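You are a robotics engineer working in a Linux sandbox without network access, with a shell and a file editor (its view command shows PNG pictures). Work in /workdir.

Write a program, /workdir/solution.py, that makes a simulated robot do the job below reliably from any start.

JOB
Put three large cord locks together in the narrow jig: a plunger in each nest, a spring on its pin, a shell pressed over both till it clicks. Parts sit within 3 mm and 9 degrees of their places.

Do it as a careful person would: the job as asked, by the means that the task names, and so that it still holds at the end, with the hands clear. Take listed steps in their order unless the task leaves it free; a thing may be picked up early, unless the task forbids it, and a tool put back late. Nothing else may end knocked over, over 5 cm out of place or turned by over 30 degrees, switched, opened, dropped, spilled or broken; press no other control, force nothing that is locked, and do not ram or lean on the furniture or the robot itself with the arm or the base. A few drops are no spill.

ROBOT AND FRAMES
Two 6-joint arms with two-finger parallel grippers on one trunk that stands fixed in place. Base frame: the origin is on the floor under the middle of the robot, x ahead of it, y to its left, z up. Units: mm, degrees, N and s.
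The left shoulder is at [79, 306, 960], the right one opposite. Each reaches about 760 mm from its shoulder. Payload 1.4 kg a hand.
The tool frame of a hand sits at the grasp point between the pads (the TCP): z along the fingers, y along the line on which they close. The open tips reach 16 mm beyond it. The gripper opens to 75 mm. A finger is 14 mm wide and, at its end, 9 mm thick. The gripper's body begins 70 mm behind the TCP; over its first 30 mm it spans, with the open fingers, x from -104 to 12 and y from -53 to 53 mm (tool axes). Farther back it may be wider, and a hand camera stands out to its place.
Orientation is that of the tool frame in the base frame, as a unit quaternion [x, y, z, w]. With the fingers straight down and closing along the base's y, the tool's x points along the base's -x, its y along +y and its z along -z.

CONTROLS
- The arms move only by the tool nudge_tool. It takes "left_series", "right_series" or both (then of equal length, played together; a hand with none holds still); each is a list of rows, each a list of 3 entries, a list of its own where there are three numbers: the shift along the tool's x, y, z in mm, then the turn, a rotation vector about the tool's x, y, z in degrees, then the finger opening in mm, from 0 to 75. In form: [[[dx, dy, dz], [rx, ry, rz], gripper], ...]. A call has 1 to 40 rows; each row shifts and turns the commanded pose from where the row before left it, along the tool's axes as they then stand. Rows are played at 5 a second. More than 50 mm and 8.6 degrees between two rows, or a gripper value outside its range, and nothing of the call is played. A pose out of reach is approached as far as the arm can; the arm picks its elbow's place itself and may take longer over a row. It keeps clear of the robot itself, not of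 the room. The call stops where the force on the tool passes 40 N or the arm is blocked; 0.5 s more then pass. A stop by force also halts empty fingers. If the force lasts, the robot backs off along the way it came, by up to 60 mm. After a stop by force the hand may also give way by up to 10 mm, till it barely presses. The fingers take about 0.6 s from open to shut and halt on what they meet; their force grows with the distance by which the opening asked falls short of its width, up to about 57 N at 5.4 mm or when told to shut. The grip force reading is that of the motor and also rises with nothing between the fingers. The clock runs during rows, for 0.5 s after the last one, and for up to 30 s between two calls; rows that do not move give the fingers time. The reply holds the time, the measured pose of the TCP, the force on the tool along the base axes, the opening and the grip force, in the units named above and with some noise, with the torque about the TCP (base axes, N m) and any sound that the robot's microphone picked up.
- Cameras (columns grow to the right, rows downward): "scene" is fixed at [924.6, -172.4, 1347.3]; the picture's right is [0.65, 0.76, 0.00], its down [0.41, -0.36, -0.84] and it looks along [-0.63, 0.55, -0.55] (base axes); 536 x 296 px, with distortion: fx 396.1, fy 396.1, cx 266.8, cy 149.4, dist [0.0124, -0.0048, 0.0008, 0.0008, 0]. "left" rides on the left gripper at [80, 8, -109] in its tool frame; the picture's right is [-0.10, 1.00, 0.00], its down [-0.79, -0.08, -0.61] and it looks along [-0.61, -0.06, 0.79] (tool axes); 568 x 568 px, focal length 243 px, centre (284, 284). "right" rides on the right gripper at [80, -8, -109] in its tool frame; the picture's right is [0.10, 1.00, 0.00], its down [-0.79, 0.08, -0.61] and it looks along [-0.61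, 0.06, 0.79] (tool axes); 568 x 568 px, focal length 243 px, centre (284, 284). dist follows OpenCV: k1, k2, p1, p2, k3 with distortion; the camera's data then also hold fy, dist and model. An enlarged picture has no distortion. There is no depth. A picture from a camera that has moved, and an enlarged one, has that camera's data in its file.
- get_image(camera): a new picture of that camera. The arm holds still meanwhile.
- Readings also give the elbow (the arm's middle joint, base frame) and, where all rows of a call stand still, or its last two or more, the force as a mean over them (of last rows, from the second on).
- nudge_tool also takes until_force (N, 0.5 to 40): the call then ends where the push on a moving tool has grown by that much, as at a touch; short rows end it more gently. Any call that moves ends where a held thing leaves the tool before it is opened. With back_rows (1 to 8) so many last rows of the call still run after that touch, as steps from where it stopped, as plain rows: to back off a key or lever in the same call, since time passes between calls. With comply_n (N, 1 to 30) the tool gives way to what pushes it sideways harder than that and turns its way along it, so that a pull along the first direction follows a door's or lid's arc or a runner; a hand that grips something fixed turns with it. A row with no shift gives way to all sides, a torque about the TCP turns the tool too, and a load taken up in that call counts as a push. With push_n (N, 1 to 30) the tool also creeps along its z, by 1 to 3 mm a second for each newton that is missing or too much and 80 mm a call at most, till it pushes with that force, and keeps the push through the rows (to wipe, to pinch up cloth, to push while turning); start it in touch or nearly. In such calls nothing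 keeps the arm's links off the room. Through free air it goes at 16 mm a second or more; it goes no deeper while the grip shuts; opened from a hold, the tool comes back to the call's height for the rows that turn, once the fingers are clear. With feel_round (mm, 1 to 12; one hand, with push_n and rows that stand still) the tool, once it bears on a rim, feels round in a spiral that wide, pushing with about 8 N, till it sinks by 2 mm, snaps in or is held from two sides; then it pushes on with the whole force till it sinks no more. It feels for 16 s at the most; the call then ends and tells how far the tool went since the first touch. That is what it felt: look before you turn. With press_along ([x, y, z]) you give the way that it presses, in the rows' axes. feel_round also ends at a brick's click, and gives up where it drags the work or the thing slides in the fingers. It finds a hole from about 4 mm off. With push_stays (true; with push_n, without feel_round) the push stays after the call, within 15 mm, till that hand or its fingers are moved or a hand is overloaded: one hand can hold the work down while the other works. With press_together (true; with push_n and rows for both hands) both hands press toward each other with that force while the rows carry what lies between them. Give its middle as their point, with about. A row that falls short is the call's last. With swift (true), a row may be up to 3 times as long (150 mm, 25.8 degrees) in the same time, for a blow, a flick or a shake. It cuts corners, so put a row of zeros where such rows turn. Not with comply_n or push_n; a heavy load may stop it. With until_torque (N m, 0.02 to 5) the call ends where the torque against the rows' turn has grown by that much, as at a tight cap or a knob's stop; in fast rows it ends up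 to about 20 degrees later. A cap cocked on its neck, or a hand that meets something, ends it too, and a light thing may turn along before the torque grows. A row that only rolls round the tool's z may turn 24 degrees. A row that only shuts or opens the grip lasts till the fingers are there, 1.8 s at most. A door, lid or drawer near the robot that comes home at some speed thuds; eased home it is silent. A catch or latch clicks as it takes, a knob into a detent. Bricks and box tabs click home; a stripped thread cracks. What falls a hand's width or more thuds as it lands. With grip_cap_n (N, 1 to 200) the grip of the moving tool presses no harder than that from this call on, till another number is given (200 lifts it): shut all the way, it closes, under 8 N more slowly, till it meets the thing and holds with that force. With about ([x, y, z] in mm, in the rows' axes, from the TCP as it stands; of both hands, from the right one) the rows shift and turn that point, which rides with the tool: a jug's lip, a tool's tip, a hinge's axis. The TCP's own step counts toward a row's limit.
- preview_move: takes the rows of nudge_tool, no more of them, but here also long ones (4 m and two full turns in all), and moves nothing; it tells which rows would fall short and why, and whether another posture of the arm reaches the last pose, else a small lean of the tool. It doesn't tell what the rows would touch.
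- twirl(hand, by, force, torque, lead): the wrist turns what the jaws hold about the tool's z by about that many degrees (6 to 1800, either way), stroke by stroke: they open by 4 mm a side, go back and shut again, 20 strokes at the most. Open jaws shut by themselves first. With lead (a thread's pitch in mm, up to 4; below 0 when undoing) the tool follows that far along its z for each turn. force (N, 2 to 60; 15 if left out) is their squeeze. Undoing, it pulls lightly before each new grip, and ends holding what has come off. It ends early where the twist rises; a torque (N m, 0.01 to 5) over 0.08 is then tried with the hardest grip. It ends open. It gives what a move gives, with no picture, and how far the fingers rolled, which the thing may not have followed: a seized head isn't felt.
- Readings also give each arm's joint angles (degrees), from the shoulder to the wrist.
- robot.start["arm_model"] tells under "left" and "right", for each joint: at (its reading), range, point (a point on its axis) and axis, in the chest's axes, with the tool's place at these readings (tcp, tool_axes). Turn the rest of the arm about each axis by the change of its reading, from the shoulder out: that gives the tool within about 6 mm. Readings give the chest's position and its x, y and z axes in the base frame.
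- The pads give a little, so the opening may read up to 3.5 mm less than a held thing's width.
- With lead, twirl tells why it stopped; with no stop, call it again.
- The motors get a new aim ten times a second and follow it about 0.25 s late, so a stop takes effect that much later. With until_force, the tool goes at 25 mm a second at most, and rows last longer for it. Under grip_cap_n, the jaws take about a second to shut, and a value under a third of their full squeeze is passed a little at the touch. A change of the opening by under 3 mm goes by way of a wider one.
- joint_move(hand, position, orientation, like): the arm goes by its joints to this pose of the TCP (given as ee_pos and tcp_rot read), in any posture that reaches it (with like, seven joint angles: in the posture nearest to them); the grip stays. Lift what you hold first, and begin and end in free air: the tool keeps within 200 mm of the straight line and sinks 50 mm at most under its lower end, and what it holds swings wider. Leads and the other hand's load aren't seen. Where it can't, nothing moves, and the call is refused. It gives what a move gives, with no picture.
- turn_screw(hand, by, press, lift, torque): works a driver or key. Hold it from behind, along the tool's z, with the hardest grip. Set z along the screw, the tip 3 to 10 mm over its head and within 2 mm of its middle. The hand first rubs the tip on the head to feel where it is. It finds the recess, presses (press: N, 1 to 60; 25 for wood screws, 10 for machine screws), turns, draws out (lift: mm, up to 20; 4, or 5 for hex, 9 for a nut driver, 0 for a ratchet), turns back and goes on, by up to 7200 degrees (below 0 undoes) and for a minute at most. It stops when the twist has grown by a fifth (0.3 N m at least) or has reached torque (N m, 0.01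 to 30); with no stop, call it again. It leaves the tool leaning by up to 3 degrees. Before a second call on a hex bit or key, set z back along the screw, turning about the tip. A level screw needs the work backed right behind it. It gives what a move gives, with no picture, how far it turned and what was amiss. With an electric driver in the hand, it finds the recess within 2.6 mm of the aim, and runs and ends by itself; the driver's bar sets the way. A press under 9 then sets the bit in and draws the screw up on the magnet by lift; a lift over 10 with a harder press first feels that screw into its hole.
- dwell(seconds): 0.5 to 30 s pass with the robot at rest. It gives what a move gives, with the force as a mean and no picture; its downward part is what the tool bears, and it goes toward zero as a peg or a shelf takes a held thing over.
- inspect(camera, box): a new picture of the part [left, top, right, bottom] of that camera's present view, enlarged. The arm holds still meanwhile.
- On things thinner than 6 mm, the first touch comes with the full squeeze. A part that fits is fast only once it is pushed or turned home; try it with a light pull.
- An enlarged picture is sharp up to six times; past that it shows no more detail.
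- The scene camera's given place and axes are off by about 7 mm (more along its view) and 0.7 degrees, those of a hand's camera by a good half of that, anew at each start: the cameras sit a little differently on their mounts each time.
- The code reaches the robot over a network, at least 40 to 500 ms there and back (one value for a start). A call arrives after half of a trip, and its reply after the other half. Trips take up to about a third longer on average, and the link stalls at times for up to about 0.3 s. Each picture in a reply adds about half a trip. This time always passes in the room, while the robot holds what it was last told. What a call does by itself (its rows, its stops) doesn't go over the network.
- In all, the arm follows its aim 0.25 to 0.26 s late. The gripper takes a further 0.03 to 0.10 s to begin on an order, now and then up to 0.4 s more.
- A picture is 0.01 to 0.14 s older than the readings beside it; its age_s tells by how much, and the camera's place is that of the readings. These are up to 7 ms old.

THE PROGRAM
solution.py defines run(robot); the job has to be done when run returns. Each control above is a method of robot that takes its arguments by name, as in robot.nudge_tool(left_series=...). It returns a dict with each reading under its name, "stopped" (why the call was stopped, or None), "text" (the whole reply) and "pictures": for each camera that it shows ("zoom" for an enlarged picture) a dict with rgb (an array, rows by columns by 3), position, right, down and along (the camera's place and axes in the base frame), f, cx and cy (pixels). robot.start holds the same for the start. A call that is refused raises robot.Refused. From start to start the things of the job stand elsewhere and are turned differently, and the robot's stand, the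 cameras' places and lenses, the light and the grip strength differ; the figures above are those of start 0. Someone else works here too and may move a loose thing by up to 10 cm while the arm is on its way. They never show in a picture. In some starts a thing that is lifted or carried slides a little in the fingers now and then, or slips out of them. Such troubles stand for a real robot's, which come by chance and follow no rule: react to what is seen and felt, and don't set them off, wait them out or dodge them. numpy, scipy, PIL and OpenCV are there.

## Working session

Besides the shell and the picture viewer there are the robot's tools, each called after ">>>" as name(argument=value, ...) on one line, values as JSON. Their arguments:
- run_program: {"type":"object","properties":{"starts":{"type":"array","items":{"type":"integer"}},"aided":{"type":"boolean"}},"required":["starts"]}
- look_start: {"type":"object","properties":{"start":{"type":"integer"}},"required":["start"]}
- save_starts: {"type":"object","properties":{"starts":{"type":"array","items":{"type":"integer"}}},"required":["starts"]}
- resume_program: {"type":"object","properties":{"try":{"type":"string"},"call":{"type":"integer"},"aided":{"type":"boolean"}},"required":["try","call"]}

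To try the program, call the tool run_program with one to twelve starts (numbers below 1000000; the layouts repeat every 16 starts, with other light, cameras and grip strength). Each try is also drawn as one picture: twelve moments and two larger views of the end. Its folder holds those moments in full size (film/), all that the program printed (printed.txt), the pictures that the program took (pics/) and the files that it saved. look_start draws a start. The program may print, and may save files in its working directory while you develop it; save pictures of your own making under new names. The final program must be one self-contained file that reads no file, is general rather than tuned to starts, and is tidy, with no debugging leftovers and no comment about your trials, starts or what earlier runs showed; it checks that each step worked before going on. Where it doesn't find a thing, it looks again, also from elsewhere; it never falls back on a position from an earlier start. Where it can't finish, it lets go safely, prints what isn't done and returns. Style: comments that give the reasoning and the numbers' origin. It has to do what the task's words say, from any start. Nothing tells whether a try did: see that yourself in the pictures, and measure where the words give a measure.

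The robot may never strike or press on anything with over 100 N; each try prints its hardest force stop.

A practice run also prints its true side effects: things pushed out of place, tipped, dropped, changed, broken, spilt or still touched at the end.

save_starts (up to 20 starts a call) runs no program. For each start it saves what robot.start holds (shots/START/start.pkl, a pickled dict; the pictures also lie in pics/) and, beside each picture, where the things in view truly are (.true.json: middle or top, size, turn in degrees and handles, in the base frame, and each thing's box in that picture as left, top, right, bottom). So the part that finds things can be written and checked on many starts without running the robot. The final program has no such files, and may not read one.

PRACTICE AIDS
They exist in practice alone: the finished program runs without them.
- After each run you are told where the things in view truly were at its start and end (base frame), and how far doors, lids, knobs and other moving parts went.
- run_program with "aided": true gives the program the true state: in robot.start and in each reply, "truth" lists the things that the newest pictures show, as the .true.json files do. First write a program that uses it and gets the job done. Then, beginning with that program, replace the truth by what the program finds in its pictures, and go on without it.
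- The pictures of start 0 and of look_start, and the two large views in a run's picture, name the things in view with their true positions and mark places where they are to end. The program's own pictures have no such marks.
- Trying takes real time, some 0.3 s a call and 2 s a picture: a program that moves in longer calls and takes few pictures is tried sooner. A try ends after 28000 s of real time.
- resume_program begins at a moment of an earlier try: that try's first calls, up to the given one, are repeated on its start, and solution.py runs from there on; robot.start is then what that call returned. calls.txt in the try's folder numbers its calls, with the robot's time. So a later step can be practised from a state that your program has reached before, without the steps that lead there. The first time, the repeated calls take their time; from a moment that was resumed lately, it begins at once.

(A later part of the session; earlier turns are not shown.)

View /workdir/pics/m.png

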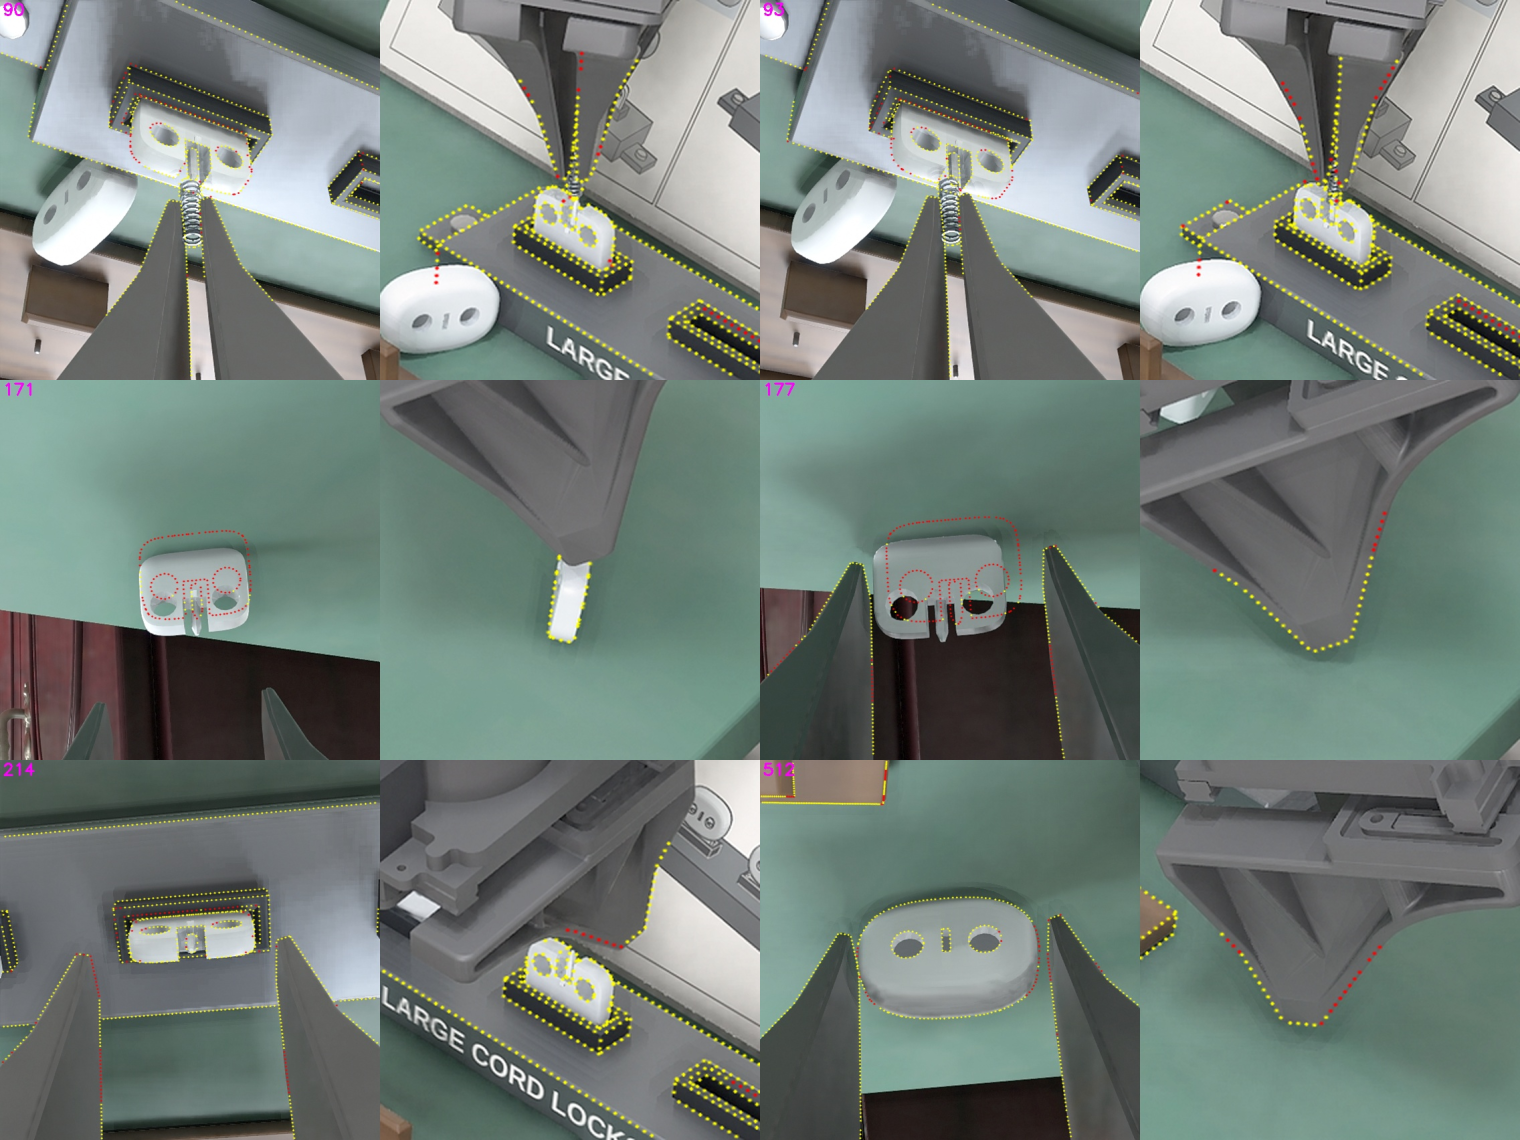

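```bash
cd /workdir; ls dev; wc -l dev/p*.py; cat dev/mk.sh mk.sh 2>/dev/null
```

```text
bench.pkl
c1.pkl
c2.pkl
c4.pkl
c5.pkl
c7.pkl
cal1.py
cal2.py
cal3.py
cal4.py
cal5.py
cal6.py
cal7.py
e1.py
e10.py
e11.py
e12.py
e13.py
e2.py
e20.py
e3.py
e4.py
e4b.py
e4base.py
e5.py
e6.py
e7.py
e8.py
e9.py
env.py
jigs.pkl
lg.sh
lib0.py
mk.sh
mont.py
mv_014.pkl
mv_015_start0.pkl
mv_015_start1.pkl
o0.txt
o8.txt
old
old2
old3
old4
old5
p1_geom.py
p2_shape.py
p3_models.py
p4_fit.py
p5_kin.py
p6_arm.py
p7_space.py
p8_find.py
p90_plan.py
p91_bench.py
p92_job.py
prof
t1.py
t10.py
t11.py
t12.py
t13.py
t14.py
t2.py
t20.py
t21.py
t22.py
t23.py
t24.py
t3.py
t30.py
t31.py
t32.py
t33.py
t34.py
t35.py
t36.py
t4.py
t40.py
t41.py
t42.py
t43.py
t44.py
t45.py
t46.py
t47.py
t48.py
t49.py
t5.py
t50.py
t51.py
t6.py
t60.py
t61.py
t7.py
t8.py
t9.py
tools.py
truth.pkl
vw_014.pkl
vw_015_start0.pkl
vw_015_start1.pkl
worlds.pkl
ws.py
x_bot.py
x_bot_down.py
x_exp.py
x_rec.py
    93 dev/p1_geom.py
    88 dev/p2_shape.py
   198 dev/p3_models.py
   330 dev/p4_fit.py
    96 dev/p5_kin.py
   266 dev/p6_arm.py
   134 dev/p7_space.py
   248 dev/p8_find.py
   244 dev/p90_plan.py
   325 dev/p91_bench.py
   392 dev/p92_job.py
  2414 total
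#!/bin/bash
# usage: mk.sh eN.py  -> experiment build ; mk.sh -> final build
cd /workdir/dev
if [ -n "$1" ]; then cat p[0-9]*_*.py x_rec.py x_exp.py "$@" > ../solution.py; else cat p[0-9]*_*.py > ../solution.py; fi
python -m py_compile ../solution.py
```

```bash
cd /workdir/dev; cat p1_geom.py p2_shape.py p3_models.py
```

```text
import collections
import copy
import functools

import cv2
import numpy as np
from scipy.linalg import block_diag
from scipy.spatial import ConvexHull
from scipy.spatial.transform import Rotation

# ----------------------------------------------------------------------------
# Geometry. Poses are 4 x 4 matrices, lengths mm, angles radians unless named deg.
# ----------------------------------------------------------------------------
X, Y, Z = np.eye(3)
DEG = np.pi / 180


def norm(v):
    return float(np.linalg.norm(v))


def unit(v):
    v = np.asarray(v, float)
    return v / np.maximum(np.linalg.norm(v, axis=-1, keepdims=True), 1e-12)


def rot(v):
    """Rotation matrix of a rotation vector."""
    return cv2.Rodrigues(np.array(v, float))[0]


def rotvec(R):
    return Rotation.from_matrix(R).as_rotvec()


def pose(R=None, p=(0, 0, 0)):
    T = np.eye(4)
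    if R is not None:
        T[:3, :3] = R
    T[:3, 3] = p
    return T


def shift(*p):
    return pose(None, p[0] if len(p) == 1 else p)


def inv(T):
    return pose(T[:3, :3].T, -T[:3, :3].T @ T[:3, 3])


def apply(T, points):
    return np.asarray(points, float) @ T[:3, :3].T + T[:3, 3]


def nudged(T, d):
    """T shifted by d[:3] and turned about its own origin by d[3:], in the outer axes."""
    return pose(rot(d[3:]) @ T[:3, :3], T[:3, 3] + d[:3])


def gap(A, B):
    """The d for which nudged(B, d) is A."""
    return np.r_[A[:3, 3] - B[:3, 3], rotvec(A[:3, :3] @ B[:3, :3].T)]


def screw(axis, point, by):
    R = rot(axis * by)
    return pose(R, point - R @ point)


def skew(v):
    return np.array([[0, -v[2], v[1]], [v[2], 0, -v[0]], [-v[1], v[0], 0.0]])


def angle(a, b):
    return float(np.arccos(np.clip(unit(a) @ unit(b), -1, 1)))


def swing(a, b):
    """The least rotation that takes direction a to direction b."""
    return rot(unit(np.cross(a, b)) * angle(a, b))


def heading(v):
    return float(np.arctan2(v[1], v[0]))


def box(x, y, z):
    """Corners of a box; each side is a (low, high) pair or a half width."""
    sides = [s if np.ndim(s) else (-s, s) for s in (x, y, z)]
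    return np.array([[a, b, c] for a in sides[0] for b in sides[1] for c in sides[2]], float)


class Shape:
    """What a thing looks like: its edges, and the convex solids that can hide edges."""

    def __init__(self):
        self.edges = np.zeros((0, 4, 3))      # two ends and the normals of the two faces
        self.sharp = np.zeros(0, bool)        # seen also where both faces look at the camera
        self.bright = np.zeros(0, bool)       # as an outline, brighter than what is behind it
        self.owner = np.zeros(0, int)         # the solid that cannot hide this edge
        self.solids, self.balls = [], []      # each solid's planes, and a ball that holds it
        self.cuts = []                        # boxes cut out of the first solid's edges
        self.corners = np.zeros((0, 3))

    def _add(self, edges, sharp, bright, owner):
        n = len(edges)
        self.edges = np.concatenate([self.edges, edges])
        self.sharp = np.r_[self.sharp, np.broadcast_to(sharp, n)]
        self.bright = np.r_[self.bright, np.full(n, bright)]
        self.owner = np.r_[self.owner, np.full(n, owner)]

    def solid(self, points, edges=True, hides=True, crease=50, bright=False):
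        points = np.asarray(points, float)
        hull = ConvexHull(points)
        self.corners = np.r_[self.corners, points[hull.vertices]]
        if hides:
            self.solids.append(np.unique(hull.equations.round(5), axis=0))
            middle = (points.min(0) + points.max(0)) / 2
            self.balls.append((middle, np.linalg.norm(points - middle, axis=1).max()))
        if edges:
            face, side = np.nonzero(hull.neighbors > np.arange(len(hull.neighbors))[:, None])
            n0, n1 = hull.equations[face, :3], hull.equations[hull.neighbors[face, side], :3]
            ends = [points[hull.simplices[face, (side + k) % 3]] for k in (1, 2)]
            cos = (n0 * n1).sum(1)
            real = cos < 0.99999
            self._add(np.stack([*ends, n0, n1], 1)[real], cos[real] < np.cos(crease * DEG),
                      bright, len(self.solids) - 1 if hides else -1)
        return self

    def line(self, points, facing, owner=-1):
        """A sharp edge along a polyline, seen from the side that `facing` points to."""
        p = np.asarray(points, float)
        n = np.broadcast_to(unit(facing), p[1:].shape)
        self._add(np.stack([p[:-1], p[1:], n, n], 1), True, False, owner)
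        return self

    def probe(self, *args):
        return Probe(*args)

    def hides(self, points, eye, margin=-0.15, owner=None):
        """Which points lie behind or inside a solid (grown by margin), seen from eye."""
        hidden = np.zeros(len(points), bool)
        rays = unit(points - eye)
        for k, (planes, (middle, radius)) in enumerate(zip(self.solids, self.balls)):
            near = (middle - eye) @ (middle - eye) - (rays @ (middle - eye)) ** 2 < (radius + 1) ** 2
            if owner is not None:
                near &= owner != k
            if not near.any():
                continue
            at_point = points[near] @ planes[:, :3].T + planes[:, 3] - margin
            at_eye = planes[:, :3] @ eye + planes[:, 3] - margin
            with np.errstate(divide='ignore', invalid='ignore'):
                t = at_point / (at_point - at_eye)
            enter = np.where(at_point > 0, np.where(at_eye > 0, 2, t), 0).max(1)
            leave = np.where((at_point <= 0) & (at_eye > 0), t, 1).min(1)
            hidden[near] |= enter < leave
        return hidden

    def samples(self, eye, step):
        """Points on the edges seen from eye, with directions and outward normals (or zeros)."""
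        a, b, n0, n1 = self.edges.transpose(1, 0, 2)
        sight = unit(eye - (a + b) / 2)
        f0, f1 = (n0 * sight).sum(1), (n1 * sight).sum(1)
        outline = f0 * f1 < 0
        # A crease next to a face that is seen nearly edge-on cannot be told from the outline.
        seen = outline | (self.sharp & (np.minimum(f0, f1) > 0.12))
        a, d = a[seen], (b - a)[seen]
        ends = np.cumsum(np.linalg.norm(np.cross(d, sight[seen]), axis=1))
        at = np.arange(step / 2, ends[-1] if len(ends) else 0, step)
        i = np.searchsorted(ends, at)
        starts = np.r_[0, ends][i]
        points = a[i] + d[i] * ((at - starts) / (ends[i] - starts))[:, None]
        out = ((n0 + n1) * (outline & self.bright)[:, None])[seen][i]
        owner = self.owner[seen][i]
        keep = ~self.hides(points, eye, owner=owner)
        for low, high in self.cuts:
            keep &= ~((points > low) & (points < high)).all(1)
        return points[keep], unit(d[i])[keep], out[keep]


# ----------------------------------------------------------------------------
# The things. All sizes were measured from enlarged pictures.
# A part's frame: origin in its middle, x along its length, z up as it sits in the jig.
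# The jig's and the board's: origin on the table, x along the length.
# ----------------------------------------------------------------------------
TABLE = 740.0
NEST_PITCH, NEST_FLOOR, NEST_RIM = 68.5, 16.8, 24.1
BOARD_TOP = 9.0
PLUNGER_HALF = np.array([15.33, 3.12, 11.4])
SHELL_HALF = np.array([20.83, 6.48, 14.04])
SPRING_HALF = np.array([2.6, 2.6, 8.4])
NOTCH_FLOOR, PIN_TIP = 3.34, 12.95
MOUTH = 15.8, 3.5
FINGER_TIP = 16.0


def rectangle(a, b, z, x=0.0):
    return [[x - a, -b, z], [x + a, -b, z], [x + a, b, z], [x - a, b, z], [x - a, -b, z]]


def oval(a, b, power, y, count=40):
    t = (np.arange(count) + 0.5) * 2 * np.pi / count
    r = (np.abs(np.cos(t)) ** power + np.abs(np.sin(t)) ** power) ** (-1 / power)
    return np.c_[a * r * np.cos(t), np.full(count, y), b * r * np.sin(t)]


def hole(x, y, z, radius):
    t = np.linspace(0, 2 * np.pi, 17)
    return np.c_[x + radius * np.cos(t), np.full(17, y), z + radius * np.sin(t)]


def disc(radius, z, count=12, x=0.0, y=0.0):
    t = np.arange(count) * 2 * np.pi / count
    return np.c_[x + radius * np.cos(t), y + radius * np.sin(t), np.full(count, z)]


def jig_shape(detail=True):
    shape = Shape().solid(box(105.1, 26.0, (0, NEST_FLOOR)))
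    # The foot of the bar lies in its own soft shadow, which would pull the fit outward.
    shape.cuts = [([-106, -27, -1], [106, 27, 0.5])]
    for side in (-1, 1):
        shape.solid(box((side * 105.1, side * 127.4), 12, (0, 3.6)))
    for x in NEST_PITCH * np.arange(-1, 2):
        shape.solid(box((x - 19.65, x + 19.65), 7.18, (NEST_FLOOR, NEST_RIM)), hides=not detail)
        if detail:
            shape.line(rectangle(17.1, 4.94, NEST_RIM, x), Z).line(rectangle(15.8, 3.5, 22.5, x), Z)
            for side in (-1, 1):
                for (a, b), (c, d) in ((((-19.65, 19.65), (3.5, 7.18)), ((-19.65, 19.65), (4.94, 7.18))),
                                       (((15.8, 19.65), (-7.18, 7.18)), ((17.1, 19.65), (-7.18, 7.18)))):
                    shape.solid(np.r_[box(a, b, (NEST_FLOOR, 22.5)), box(c, d, (NEST_FLOOR, NEST_RIM))]
                                * [side, side, 1] + [x, 0, 0], edges=False)
    return shape


# The board's holders as boxes: for shells, springs and plungers.
BOARD_HOLDERS = [((x - a, x + a), (y - b, y + b), (BOARD_TOP, top)) for x in (-75.4, 0, 75.4)
                 for a, y, b, top in ((14.4, 46.5, 3.0, 30.5), (1.2, 2.0, 1.2, 16.5), (18.6, -43.5, 5.7, 14.9))]


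def board_shape():
    shape = Shape().solid(box(110, 64, (0.8, BOARD_TOP)))
    for k, holder in enumerate(BOARD_HOLDERS):
        if k % 3 != 1:
            shape.solid(box(*holder))
    return shape


def plunger_shape():
    a, h, b = PLUNGER_HALF
    notch = 3.36
    shape = Shape().solid(np.concatenate([oval(a - inset, b - inset, 5.2, side * y, 48) for side in (-1, 1)
                                          for y, inset in ((h, 0.58), (h - 0.58, 0))]),
                          crease=180, bright=True, hides=False)
    shape.cuts = [([-notch + 0.1, -5, 10], [notch - 0.1, -1.6, 12]), ([-notch + 0.1, 1.6, 10], [notch - 0.1, 5, 12])]
    shape.solid(box(a - 2, h - 0.1, (2 - b, NOTCH_FLOOR)), edges=False)
    for side in (-1, 1):
        shape.solid(np.r_[box((side * notch, side * 10), h - 0.1, (2 - b, b - 0.4)),
                          box((side * notch, side * (a - 1)), h - 0.1, (4 - b, b - 4))], edges=False)
        y = side * h
        shape.line(hole(-8.71, y, 4.24, 3.83), side * Y).line(hole(8.71, y, 4.24, 3.83), side * Y)
        shape.line([[-notch, y, b - 0.5], [-notch, y, NOTCH_FLOOR], [notch, y, NOTCH_FLOOR],
                    [notch, y, b - 0.5]], side * Y)
        shape.line([[side * notch, 0.5 - h, b], [side * notch, h - 0.5, b]], Z)
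    return shape.solid(np.r_[disc(1.37, NOTCH_FLOOR), disc(1.37, 10.9), disc(0.58, PIN_TIP)], crease=180)


def shell_shape():
    a, h, b = SHELL_HALF
    rings = ((h, 2.94), (5.44, 0.94), (3.48, 0))
    shape = Shape().solid(np.concatenate([oval(a - inset, b - inset, 2.63, side * y)
                                          for side in (-1, 1) for y, inset in rings]), crease=180, bright=True)
    for side in (-1, 1):
        y = side * h
        shape.line(hole(-8.73, y, 0, 3.68), side * Y, 0).line(hole(8.73, y, 0, 3.68), side * Y, 0)
        shape.line([[-0.9, y, -3.55], [0.9, y, -3.55], [0.9, y, 2.6], [-0.9, y, 2.6], [-0.9, y, -3.55]],
                   side * Y, 0)
    # The mouth follows the rounded underside.
    x = np.linspace(-MOUTH[0], MOUTH[0], 9)
    lip = np.c_[x, np.full(9, MOUTH[1]), -b * (1 - np.abs(x / a) ** 2.63) ** (1 / 2.63)]
    rim = np.r_[lip, lip[::-1] * [1, -1, 1], lip[:1]]
    for ends in zip(rim, rim[1:]):
        shape.line(ends, np.mean(ends, 0) * [0.035, 0.04, 0] - Z, 0)
    return shape


# A finger's cross-sections in the tool frame, y counted from the pad's face.
FINGER = np.array([[(5.4, 3.7, -50), (7.2, 22.9, -50), (-63.1, 23.2, -50), (-63.8, 4.7, -50)],
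                   [(4.0, 0.5, -12.8), (6.8, 7.65, -12.8), (-30.1, 7.8, -12.8), (-29.8, 0.67, -12.8)],
                   [(5.2, 0, 16), (5.95, 2.76, 16), (-5.0, 2.3, 16), (-5.2, -0.13, 16)]])


def finger_shape(width):
    shape = Shape()
    for side in (-1, 1):
        root, knee, tip = (FINGER + Y * width / 2) * [1, side, 1]
        shape.solid(np.r_[root, knee], crease=180).solid(np.r_[knee, tip], crease=180)
    shape.cuts = [([-200, -200, -200], [200, 200, -25]), ([-200, -200, -13.2], [200, 200, -12.4])]
    return shape


def hand_shape(width):
    """The fingers with the gripper's body behind them, for what they hide."""
    shape = finger_shape(width)
    for side in (-1, 1):
        shape.solid(box((-70, 8), side * (width / 2 + np.array([0, 27])), (-75, -49)), edges=False)
    return shape.solid(box((-104, 12), 56, (-110, -62)), edges=False).solid(
        box((-80, -8), 36, (-260, -100)), edges=False)


class Coil(Shape):
    """A spring has no outline of its own: it is fitted as a cylinder to the patch of its wires."""

    def probe(self, view, body, *rest):
        # The patch's border is only good to 0.6 mm: both sides must keep pulling.
        return Probe(view.wires(body.T), body, *rest, soft=0.6)


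def leaflet_shape():
    """An A3 sheet that leans back by 30 degrees on a stand."""
    sheet = [[-210, -96.5, 0], [-210, 55, 264], [210, 55, 264], [210, -96.5, 0], [-210, -96.5, 0]]
    return Shape().solid(np.r_[sheet, box(210, 96.5, (0, 0))], edges=False).line(sheet, [0, -0.87, 0.5], 0)


def block(x, y, z):
    return Shape().solid(box(x, y, z), edges=False)


JIG, JIG_PLAIN, BOARD, LEAFLET = jig_shape(), jig_shape(False), board_shape(), leaflet_shape()
# The jig is screwed to the bench, so the bench's own things are given in the jig's frame:
# the mat, the part of it that belongs to this job, the sideboard and the next work place.
MAT = (-700, 280), (-320, 400)
WORK = (-310, 280), (-320, 200)
SIDEBOARD = (290, 800), (-97, 900), (0, 306)
NEXT_PLACE = (-700, -315), (-320, 100), (0, 45)
NEXT_LEAFLET = shift(-487, 192, 0)
# The robot's cross bar and mast, in the base frame.
CROSS_BAR = (-165, 165), (-430, 430), (785, 850)
MAST = (-35, 35), (-35, 35), (850, 1600)


class Kind:
    """A kind of part.

    rests: how it can lie on a level surface: the turn from upright, and the yaws that differ.
    twins: the turns that leave it looking the same.
    grips: the axis that the fingers close along, the point that they aim at, and a cost.
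    bite: how far the fingertips reach beyond that point.
    squeeze: by how many mm the fingers are asked to shut further than the part is thick.
    seat: the height of its middle over the table when it is in its place.
    drop: how far above that place it is let go.
    """

    def __init__(self, name, shape, half, rests, twins, grips, bite, squeeze, seat, drop=0.0):
        self.name, self.shape, self.half, self.grips = name, shape, half, grips
        self.rests = [(rot(turn * DEG), span * DEG) for turn, span in rests]
        self.twins = np.array([pose(R) for R in twins])
        self.bite, self.squeeze, self.seat, self.drop = bite, squeeze, seat, drop

    def height(self, R):
        """Of its middle over the surface that it rests on."""
        return float(-(self.shape.corners @ R[2]).min())


HALF_TURN = [np.eye(3), rot(Z * np.pi)]
PLUNGER = Kind('plunger', plunger_shape(), PLUNGER_HALF, [(0 * X, 180), (90 * X, 360), (90 * Y, 360)], HALF_TURN,
               [(Y, 5.5 * Z, 0.0), (X, 3 * Z, 1.5)] + [(a * Z, b * 8.5 * X, 4.0) for a in (-1, 1) for b in (-1, 1)],
               bite=4.0, squeeze=3.0, seat=NEST_FLOOR + PLUNGER_HALF[2] + 0.6)
SPRING = Kind('spring', Coil().solid(np.r_[disc(2.6, -8.4, 24), disc(2.6, 8.4, 24)], hides=False, crease=180,
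                                     bright=True), SPRING_HALF, [(0 * X, 1), (90 * X, 180)],
              [rot(X * end) @ rot(Z * yaw) for end in (0, np.pi) for yaw in np.arange(0, 360, 10) * DEG],
              [(Y, 5.2 * Z, 0.0)], bite=3.0, squeeze=3.2, seat=PLUNGER.seat + NOTCH_FLOOR + SPRING_HALF[2],
              drop=4.5)
SHELL = Kind('shell', shell_shape(), SHELL_HALF, [(0 * X, 180), (90 * X, 360), (180 * X, 180)], HALF_TURN,
             [(Y, 3 * Z, 0.0), (X, 0 * Z, 1.5), (Z, 0 * Z, 2.0), (-Z, 0 * Z, 2.0)],
             bite=6.0, squeeze=6.0, seat=PLUNGER.seat + 9.6)
KINDS = PLUNGER, SPRING, SHELL
```

```bash
cd /workdir/dev; cat p4_fit.py p5_kin.py
```

```text
# ----------------------------------------------------------------------------
# Pictures, and the fit of shapes to the edges in them.
# ----------------------------------------------------------------------------
def spread(mm, deg):
    """Covariance of a pose from its standard deviations."""
    return np.diag(np.r_[np.broadcast_to(mm, 3), np.broadcast_to(deg, 3) * DEG] ** 2)


def round_kernel(radius):
    return cv2.getStructuringElement(cv2.MORPH_ELLIPSE, (2 * max(round(radius), 1) + 1,) * 2)


class Node:
    """A pose, in its parent's frame if it has one, and its covariance (None: it is given)."""

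    def __init__(self, T, shape=None, cov=None, parent=None):
        self.shape, self.parent = shape, parent
        self.reset(T, cov)

    def reset(self, T, cov):
        self.local, self.prior, self.cov, self.prior_cov = T, T, cov, cov

    def loosen(self, mm, deg):
        """Take the last fit as the prior of the next, allowing for so much change."""
        self.reset(self.local, self.cov + spread(mm, deg))

    @property
    def T(self):
        return self.local if self.parent is None else self.parent.T @ self.local

    def lineage(self):
        return [self] + ([] if self.parent is None else self.parent.lineage())

    def levers(self, points, pull):
        """For each free node that carries this one: how its six freedoms act on `pull` at the points."""
        for n in self.lineage():
            if n.cov is not None:
                R = np.eye(3) if n.parent is None else n.parent.T[:3, :3]
                yield n, np.c_[pull @ R, np.cross(points - n.T[:3, 3], pull) @ R]


def hidden(points, eye, things, margin=-0.15):
    result = np.zeros(len(points), bool)
    for thing in things:
        back = inv(thing.T)
        result |= thing.shape.hides(apply(back, points), apply(back, eye), margin)
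    return result


class View:
    """One picture. `cam` is the Node of the camera's pose (x right, y down, z along)."""

    def __init__(self, picture, cam=None, blockers=()):
        self.rgb = picture['rgb']
        self.f, self.c = picture['f'], np.array([picture['cx'], picture['cy']]) - 0.5
        self.k1 = picture['dist'][0] if 'dist' in picture else 0.0
        self.size = np.array(self.rgb.shape[1::-1])
        axes = np.c_[picture['right'], picture['down'], picture['along']]
        self.read = pose(Rotation.from_matrix(axes).as_matrix(), picture['position'])
        self.cam = cam or Node(self.read)
        self.blockers = list(blockers)        # nodes that may stand in the way, as the hands do
        self.fields, self.redrawn = {}, {}
        # The square root evens out the grain and brings up the edges of the dark jig.
        tone = np.sqrt(self.rgb.astype(np.float32) * 255 + 800)
        self.tone, self.grey = cv2.GaussianBlur(tone, (0, 0), 0.7), cv2.GaussianBlur(tone.mean(2), (0, 0), 0.45)

    def frozen(self):
        """This view with the camera taken as given, where it is now."""
        view = copy.copy(self)
        view.cam, view.redrawn = Node(self.cam.T), {}
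        return view

    def project(self, points):
        p = apply(inv(self.cam.T), points)
        xy = p[..., :2] / np.maximum(p[..., 2:], 1.0)
        return xy * (1 + self.k1 * (xy ** 2).sum(-1, keepdims=True)) * self.f + self.c

    def rays(self, pixels):
        xy = (np.asarray(pixels, float) - self.c) / self.f
        xy = xy / (1 + self.k1 * (xy ** 2).sum(-1, keepdims=True))
        return unit(np.concatenate([xy, np.ones_like(xy[..., :1])], -1)) @ self.cam.T[:3, :3].T

    def on_level(self, pixels, z):
        eye, d = self.cam.T[:3, 3], self.rays(pixels)
        return eye + d * ((z - eye[2]) / np.minimum(d[..., 2:], -0.02))

    def scale(self, point):
        """Pixels per mm at a point."""
        return self.f / max(apply(inv(self.cam.T), point)[2], 30.0)

    def inside(self, pixels, border=2):
        return ((pixels > border) & (pixels < self.size - 1 - border)).all(-1)

    def sample(self, image, pixels):
        p = pixels.astype(np.float32)
        return cv2.remap(image, p[..., 0], p[..., 1], cv2.INTER_LINEAR, borderMode=cv2.BORDER_REPLICATE)

    def ripple(self, kernel):
        """Near 1 where light and dark alternate within the kernel, but 0 at a plain edge."""
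        depth = (cv2.morphologyEx(self.grey, cv2.MORPH_CLOSE, kernel)
                 - cv2.morphologyEx(self.grey, cv2.MORPH_OPEN, kernel))
        return depth ** 3 / (depth ** 3 + 11.0 ** 3)

    def wires(self, T):
        """This view, redrawn to be bright where wires cross the axis of a spring at T."""
        a, b = self.project(apply(T, [-Z, Z]))
        way, size = round(heading(b - a) / (10 * DEG)) % 18, max(round(self.scale(T[:3, 3])), 2)
        if (way, size) not in self.redrawn:
            # The kernel is 2 mm long, a little more than the pitch.
            end = np.round(size * np.array([np.cos(way * 10 * DEG), np.sin(way * 10 * DEG)])).astype(int)
            kernel = cv2.line(np.zeros((2 * size + 1,) * 2, np.uint8), (size - end).tolist(),
                              (size + end).tolist(), 1)
            patch = cv2.morphologyEx(self.ripple(kernel), cv2.MORPH_CLOSE, round_kernel(0.7 * size))
            view = self.redrawn[way, size] = copy.copy(self)
            view.tone = np.dstack([cv2.GaussianBlur(patch * 100, (0, 0), 0.5 + 0.12 * size)] * 3)
            view.fields = {}
        return self.redrawn[way, size]

    def edge_field(self, blur):
        """Edge direction (angle doubled, so that both senses agree) times a levelled strength."""
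        if blur not in self.fields:
            gx, gy = (cv2.Sobel(self.tone, cv2.CV_32F, *k) / 5.3 for k in ((1, 0), (0, 1)))
            power = (gx * gx + gy * gy).mean(2)
            field = np.dstack([(gx * gx - gy * gy).mean(2), 2 * (gx * gy).mean(2)])
            self.fields[blur] = cv2.GaussianBlur(field / (power + 7.0 ** 2)[..., None], (0, 0), blur)
        return self.fields[blur]

    def agreement(self, pixels, across, blur):
        """How well rows of pixels lie on edges of the picture that have the normals `across`."""
        field = self.sample(self.edge_field(blur), pixels)
        score = (field[..., 0] * (across[..., 0] ** 2 - across[..., 1] ** 2)
                 + field[..., 1] * 2 * across[..., 0] * across[..., 1])
        return (score * self.inside(pixels)).mean(-1)

    def match(self, points, directions, blur):
        """The same for edge points in space (guess, point, 3) with their directions."""
        uv = self.project(points)
        return self.agreement(uv, unit(self.project(points + directions) - uv)[..., ::-1] * [1, -1], blur)

    def blocked(self, points, others=(), own=None):
        return hidden(points, self.cam.T[:3, 3], [o for o in others if o is not own and o not in self.blockers]) | \
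            hidden(points, self.cam.T[:3, 3], [b for b in self.blockers if b is not own], 0.4)

    def lever(self, points, across):
        """How far points move along `across` in the picture, per mm that they move in space."""
        uv = self.project(points)
        return np.stack([((self.project(points + 0.01 * e) - uv) * across).sum(1) * 100 for e in (X, Y, Z)], 1)


class Probe:
    """The picture's edge strength across each visible edge point of a body in a view."""

    def __init__(self, view, body, others, reach, step=5.0, soft=0.0):
        self.view, self.body, self.soft = view, body, soft * view.scale(body.T[:3, 3])
        reach = max(reach, 2.5 * self.soft + 2)
        eye = view.cam.T[:3, 3]
        step = max(step / view.scale(body.T[:3, 3]), 0.25)
        p, d, out = body.shape.samples(apply(inv(body.T), eye), step)
        p, d, out = apply(body.T, p), d @ body.T[:3, :3].T, out @ body.T[:3, :3].T
        keep = view.inside(view.project(p)) & ((p - eye) @ view.cam.T[:3, 2] > 20)
        self.whole = int(keep.sum())
        keep[keep] = ~view.blocked(p[keep], others, body)
        p, d, out = p[keep], d[keep], out[keep]
        self.n, self.points, self.directions = len(p), p, d
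        if self.n < 3:
            self.n = 0
            return
        self.uv = view.project(p)
        along = unit(view.project(p + 0.1 * d) - self.uv)
        self.across = along[:, ::-1] * [1, -1]
        self.lever = pull = view.lever(p, self.across)
        self.offsets = np.arange(-reach, reach + 0.1, 0.5 if reach < 8 else 1.0)
        grid = self.uv[:, None] + self.across[:, None] * self.offsets[None, :, None]
        slope = sum(view.sample(view.tone, grid + s * 0.75 * self.across[:, None] + t * along[:, None]) * s
                    for s in (-1, 1) for t in (-1.5, 0, 1.5)) / 3
        strength = np.linalg.norm(slope, axis=2) / np.sqrt(3)
        side = np.sign(((np.cross(d, unit(p - eye)) * out).sum(1))
                       * (np.cross(d, unit(p - eye)) * pull).sum(1))
        strength[slope.sum(2) * side[:, None] > 0] *= 0.35
        # Only ridges count, each at its own sub-pixel place.
        left, mid, right = strength[:, :-2], strength[:, 1:-1], strength[:, 2:]
        ridge = (mid >= left) & (mid > right)
        fine = 0.5 * (left - right) / np.minimum(left - 2 * mid + right, -1e-6)
        self.places = self.offsets[1:-1] + np.clip(fine, -0.5, 0.5) * (self.offsets[1] - self.offsets[0])
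        # Grain gives slopes of 1 to 2 levels; from about 8 on an edge is certain.
        self.weights = np.where(ridge, mid ** 3 / (mid ** 3 + 6.0 ** 3) * (1 + mid / 60), 0.0)

    def seek(self, span):
        """Pull toward the shift of the whole outline, up to span mm, that suits the picture best."""
        reach = min(span * self.view.scale(self.body.T[:3, 3]), 90)
        step = max(1.5, reach / 22)
        shifts = grid(*[np.arange(-reach, reach + 0.1, step)] * 2)
        pick = np.linspace(0, self.n - 1, min(self.n, 160)).astype(int)
        scores = self.view.agreement(self.uv[pick] + shifts[:, None], self.across[pick], round(step * 0.8))
        # Along a straight edge all shifts score alike: a slight bias keeps the least of them.
        best = shifts[(scores - 0.04 * (shifts ** 2).sum(1) / reach ** 2).argmax()]
        self.pull = lambda moved, blur: (self.across @ best, np.ones(self.n))

    def pull(self, moved, blur):
        """Per point: where the edge is expected, given the points have moved so, and how surely."""
        w = self.weights * np.exp(-0.5 * ((self.places - moved[:, None]) / max(blur, self.soft)) ** 2)
        total = w.sum(1)
        return (w * self.places).sum(1) / (total + 1e-9), total / (total + 0.25)

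    def support(self, blur=1.0):
        """The share of the points that lie on an edge of the picture."""
        return float(np.minimum(self.pull(np.zeros(self.n), blur)[1] * 1.25, 1).mean()) if self.n else 0.0


def free_nodes(pairs):
    return list(dict.fromkeys(n for view, body in pairs for n in view.cam.lineage() + body.lineage()
                              if n.cov is not None))


def remember(nodes):
    """A function that puts these nodes back as they are now."""
    saved = [(n, n.local, n.cov) for n in nodes]

    def restore():
        for n, local, cov in saved:
            n.local, n.cov = local, cov
    return restore


def fit(pairs, others=(), blurs=(4, 2, 1), step=5.0, seek=0.0):
    """Move the free nodes till the shapes lie on the pictures' edges. pairs: (view, body).

    Each round probes the pictures anew and pulls every edge point toward the ridges within
    about `blur` pixels. With `seek`, a first round looks for the last outline up to so many mm off.
    Returns the last probes, taken at the result.
    """
    bodies = list(dict.fromkeys([b for _, b in pairs] + list(others)))
    nodes = free_nodes(pairs)
    slot = {n: slice(6 * k, 6 * k + 6) for k, n in enumerate(nodes)}
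    size = 6 * len(nodes)
    for turn, blur in enumerate(([2] if seek else []) + list(blurs) if nodes else ()):
        probes = [b.shape.probe(v, b, bodies, 2.5 * blur + 2, step) for v, b in pairs]
        if seek and not turn and probes[-1].n:
            probes[-1].seek(seek)
        probes = [p for p in probes if p.n]
        H0, g0, rows = np.zeros((size, size)), np.zeros(size), []
        for n in nodes:
            H0[slot[n], slot[n]] = np.linalg.inv(n.prior_cov)
            g0[slot[n]] = H0[slot[n], slot[n]] @ gap(n.prior, n.local)
        for p in probes:
            rows.append(np.zeros((p.n, size)))
            for n, part in (*p.body.levers(p.points, p.lever), *p.view.cam.levers(p.points, -p.lever)):
                rows[-1][:, slot[n]] += part
        d, H = np.zeros(size), H0
        for _ in range(8):
            H, g = H0.copy(), g0.copy()
            for p, J in zip(probes, rows):
                target, sure = p.pull(J @ d, blur)
                # Neighbouring points share their errors: each counts as good to 2 pixels only.
                JW = J.T * (sure / max(2.0, blur, p.soft) ** 2)
                H += JW @ J
                g += JW @ target
            d = np.linalg.solve(H, g)
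        cov = np.linalg.inv(H)
        for n in nodes:
            n.local, n.cov = nudged(n.local, d[slot[n]]), cov[slot[n], slot[n]]
    return [b.shape.probe(v, b, bodies, 4, step) for v, b in pairs]


def observe(sights, others=(), least=0.55):
    """Fit one (view, body, seek) after the other, keeping only those that the pictures bear out.

    Right fits have a support of 0.7 or more, wrong ones 0.5 or less.
    Returns each one's support, 0 if it was not kept, or None if too little of it is in sight.
    """
    others = [*others, *(body for _, body, _ in sights)]
    kept, before, result = [], [], []
    for view, body, seek in sights:
        if Probe(view, body, others, 2, 3.0).n < 10:
            result.append(None)
            continue
        pairs = kept + [(view, body)]
        restore = remember(free_nodes(pairs))
        after = [p.support() for p in fit(pairs, others, step=4.0, seek=seek)]
        if after[-1] >= least and all(new > old - 0.12 for new, old in zip(after, before)):
            kept, before = pairs, after
            result.append(after[-1])
        else:
            restore()
            result.append(0.0)
    return result


def peaks(guesses, scores, apart, count):
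    """Indices of the best guesses that differ from each other by more than `apart`."""
    chosen, open_ = [], np.ones(len(scores), bool)
    while len(chosen) < count and open_.any():
        k = int(np.where(open_, scores, -np.inf).argmax())
        chosen.append(k)
        open_ &= (np.abs(guesses - guesses[k]) > apart).any(1)
    return chosen


def grid(*axes):
    return np.stack(np.meshgrid(*axes, indexing='ij'), -1).reshape(-1, len(axes))


def mean_support(probes):
    return sum(p.support() * p.n for p in probes) / max(sum(p.n for p in probes), 1)


def register(view, mover, bodies, wide_deg, others=(), tries=3):
    """Fit `mover`, which carries the camera, to bodies of known pose if it may be off by so many degrees."""
    start, eye = mover.local, view.cam.T[:3, 3]
    probes = [Probe(view, b, [*bodies, *others], 2, 8.0) for b in bodies]
    if sum(p.n for p in probes) < 20:
        return 0.0
    points, directions = (np.concatenate([getattr(p, k) for p in probes]) for k in ('points', 'directions'))
    pick = np.linspace(0, len(points) - 1, 200).astype(int)
    step = max(3.0 / view.f, wide_deg * DEG / 14)
    pans = np.arange(-wide_deg * DEG, wide_deg * DEG + step / 2, step)
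    sight = unit(points.mean(0) - eye)
    side = unit(np.cross(sight, view.cam.T[:3, 0]))
    turns = grid(pans, pans, np.linspace(-1, 1, 7) * wide_deg * DEG) @ [side, np.cross(sight, side), sight]
    R = Rotation.from_rotvec(turns).as_matrix()
    scores = view.match((points[pick] - eye) @ R + eye, directions[pick] @ R, round(step * view.f * 0.8))
    results = []
    for k in peaks(turns, scores, 2.5 * step, tries):
        mover.local = screw(turns[k], eye, 1.0) @ start
        support = mean_support(fit([(view, b) for b in bodies], others, (6, 4, 2, 1), 7.0))
        results.append((support, mover.local, mover.cov))
    support, mover.local, mover.cov = max(results, key=lambda r: r[0])
    return support


# ----------------------------------------------------------------------------
# Arm kinematics.
# ----------------------------------------------------------------------------
JOINTS = [0, 1, 3, 4, 5, 6]                   # the third of the seven readings is no joint


def read_pose(reply, hand):
    return pose(Rotation.from_quat(reply[hand + '_tcp_rot']).as_matrix(), reply[hand + '_ee_pos'])


class Chain:
    """An arm: base turn, three parallel pitch joints, then two wrist joints whose axes meet."""

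    def __init__(self, start, hand):
        model = start['arm_model'][hand]
        chest = pose(Rotation.from_matrix(np.array(start['chest axes']).T).as_matrix(),
                     start['chest position'])
        at = np.array(model['at'])[JOINTS] * DEG
        axes = unit(np.array(model['axis'])[JOINTS]) @ chest[:3, :3].T
        points = apply(chest, np.array(model['point'])[JOINTS])
        self.limits = np.array(model['range'])[JOINTS] * DEG
        # Undo the readings to get the axes at zero.
        undo = np.eye(4)
        self.axes, self.points = np.zeros((6, 3)), np.zeros((6, 3))
        for k in range(6):
            self.axes[k], self.points[k] = undo[:3, :3] @ axes[k], apply(undo, points[k])
            undo = screw(self.axes[k], self.points[k], -at[k]) @ undo
        tool = pose(Rotation.from_matrix(np.array(model['tool_axes']).T).as_matrix(), model['tcp'])
        self.tool = undo @ chest @ tool
        # The wrist's centre, and the arm's plane at zero with (out, up) as its coordinates.
        self.wrist = self.points[4] + self.axes[4] * ((self.points[5] - self.points[4]) @ self.axes[4])
        self.out = unit(np.cross(self.axes[1], Z))
        self.flat = [complex((p - self.points[0]) @ self.out, p[2])
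                     for p in (*self.points[1:4], self.wrist)]

    def links(self, q):
        frames = [np.eye(4)]
        for k in range(6):
            frames.append(frames[-1] @ screw(self.axes[k], self.points[k], q[k]))
        return frames

    def forward(self, q):
        return self.links(q)[6] @ self.tool

    def jacobian(self, q):
        """The tool's shift and turn (base axes) per radian of each joint."""
        frames = self.links(q)
        tcp = (frames[6] @ self.tool)[:3, 3]
        axes = np.array([F[:3, :3] @ a for F, a in zip(frames, self.axes)])
        points = np.array([apply(F, p) for F, p in zip(frames, self.points)])
        return np.c_[np.cross(axes, tcp - points), axes].T

    def skeleton(self, q):
        """Shoulder, elbow, forearm's end and wrist centre for joint angles (..., 6)."""
        pitch = np.cumsum(q[..., 1:4], -1)
        flat = self.flat[0] + np.cumsum(np.diff(self.flat) * np.exp(-1j * pitch), -1)
        flat = np.concatenate([np.full_like(flat[..., :1], self.flat[0]), flat], -1)
        way = heading(self.out) + q[..., :1] * np.sign(self.axes[0, 2])
        return np.stack([self.points[0, 0] + flat.real * np.cos(way),
                         self.points[0, 1] + flat.real * np.sin(way), flat.imag], -1)

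    def inverse(self, T):
        """Joint angles (elbow up) for tool poses (..., 4, 4), and their least distance from a limit.

        That distance is negative out of reach.
        """
        D = np.asarray(T) @ inv(self.tool)
        wrist = D[..., :3, :3] @ self.wrist + D[..., :3, 3]
        dx, dy = wrist[..., 0] - self.points[0, 0], wrist[..., 1] - self.points[0, 1]
        turn = np.angle((dx + 1j * dy) * np.exp(-1j * heading(self.out)))
        c, s = np.cos(turn)[..., None], np.sin(turn)[..., None]
        out = c * self.out + s * np.cross(Z, self.out)
        side = np.cross(Z, out)
        roll_axis = D[..., :3, :3] @ self.axes[5]
        # At zero the roll axis lies along the pitch axis: the fifth angle is the one between them.
        start = self.axes[5] @ self.axes[1]
        q5 = np.arccos(np.clip((roll_axis * side).sum(-1) * np.sign(start), -1, 1))
        bend_axis = unit(np.cross(side * np.sign(start), roll_axis))
        bend0 = complex(self.axes[4] @ self.out, self.axes[4, 2])
        pitch = -np.angle(((bend_axis * out).sum(-1) + 1j * bend_axis[..., 2]) / bend0)
        turned = D[..., :3, :3] @ self.axes[4]
        q6 = np.arctan2((np.cross(bend_axis, turned) * roll_axis).sum(-1), (bend_axis * turned).sum(-1))
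        shoulder, elbow, fore, centre = self.flat
        span = np.hypot(dx, dy) + 1j * wrist[..., 2] - (centre - fore) * np.exp(-1j * pitch) - shoulder
        a, b, d = abs(elbow - shoulder), abs(fore - elbow), np.abs(span)
        cos_bend = (d * d - a * a - b * b) / (2 * a * b)
        bend = np.arccos(np.clip(cos_bend, -1, 1))
        upper = np.angle(span) + np.arctan2(b * np.sin(bend), a + b * np.cos(bend))
        q2 = np.angle(elbow - shoulder) - upper
        q3 = np.angle(fore - elbow) - (upper - bend) - q2
        q = np.stack([turn * np.sign(self.axes[0, 2]), q2, q3, pitch - q2 - q3, q5, q6], -1)
        q = (q + np.pi) % (2 * np.pi) - np.pi
        room = np.minimum(q - self.limits[:, 0], self.limits[:, 1] - q).min(-1)
        return q, np.where(cos_bend > 1, (a + b - d) / a - 0.04, room)
```

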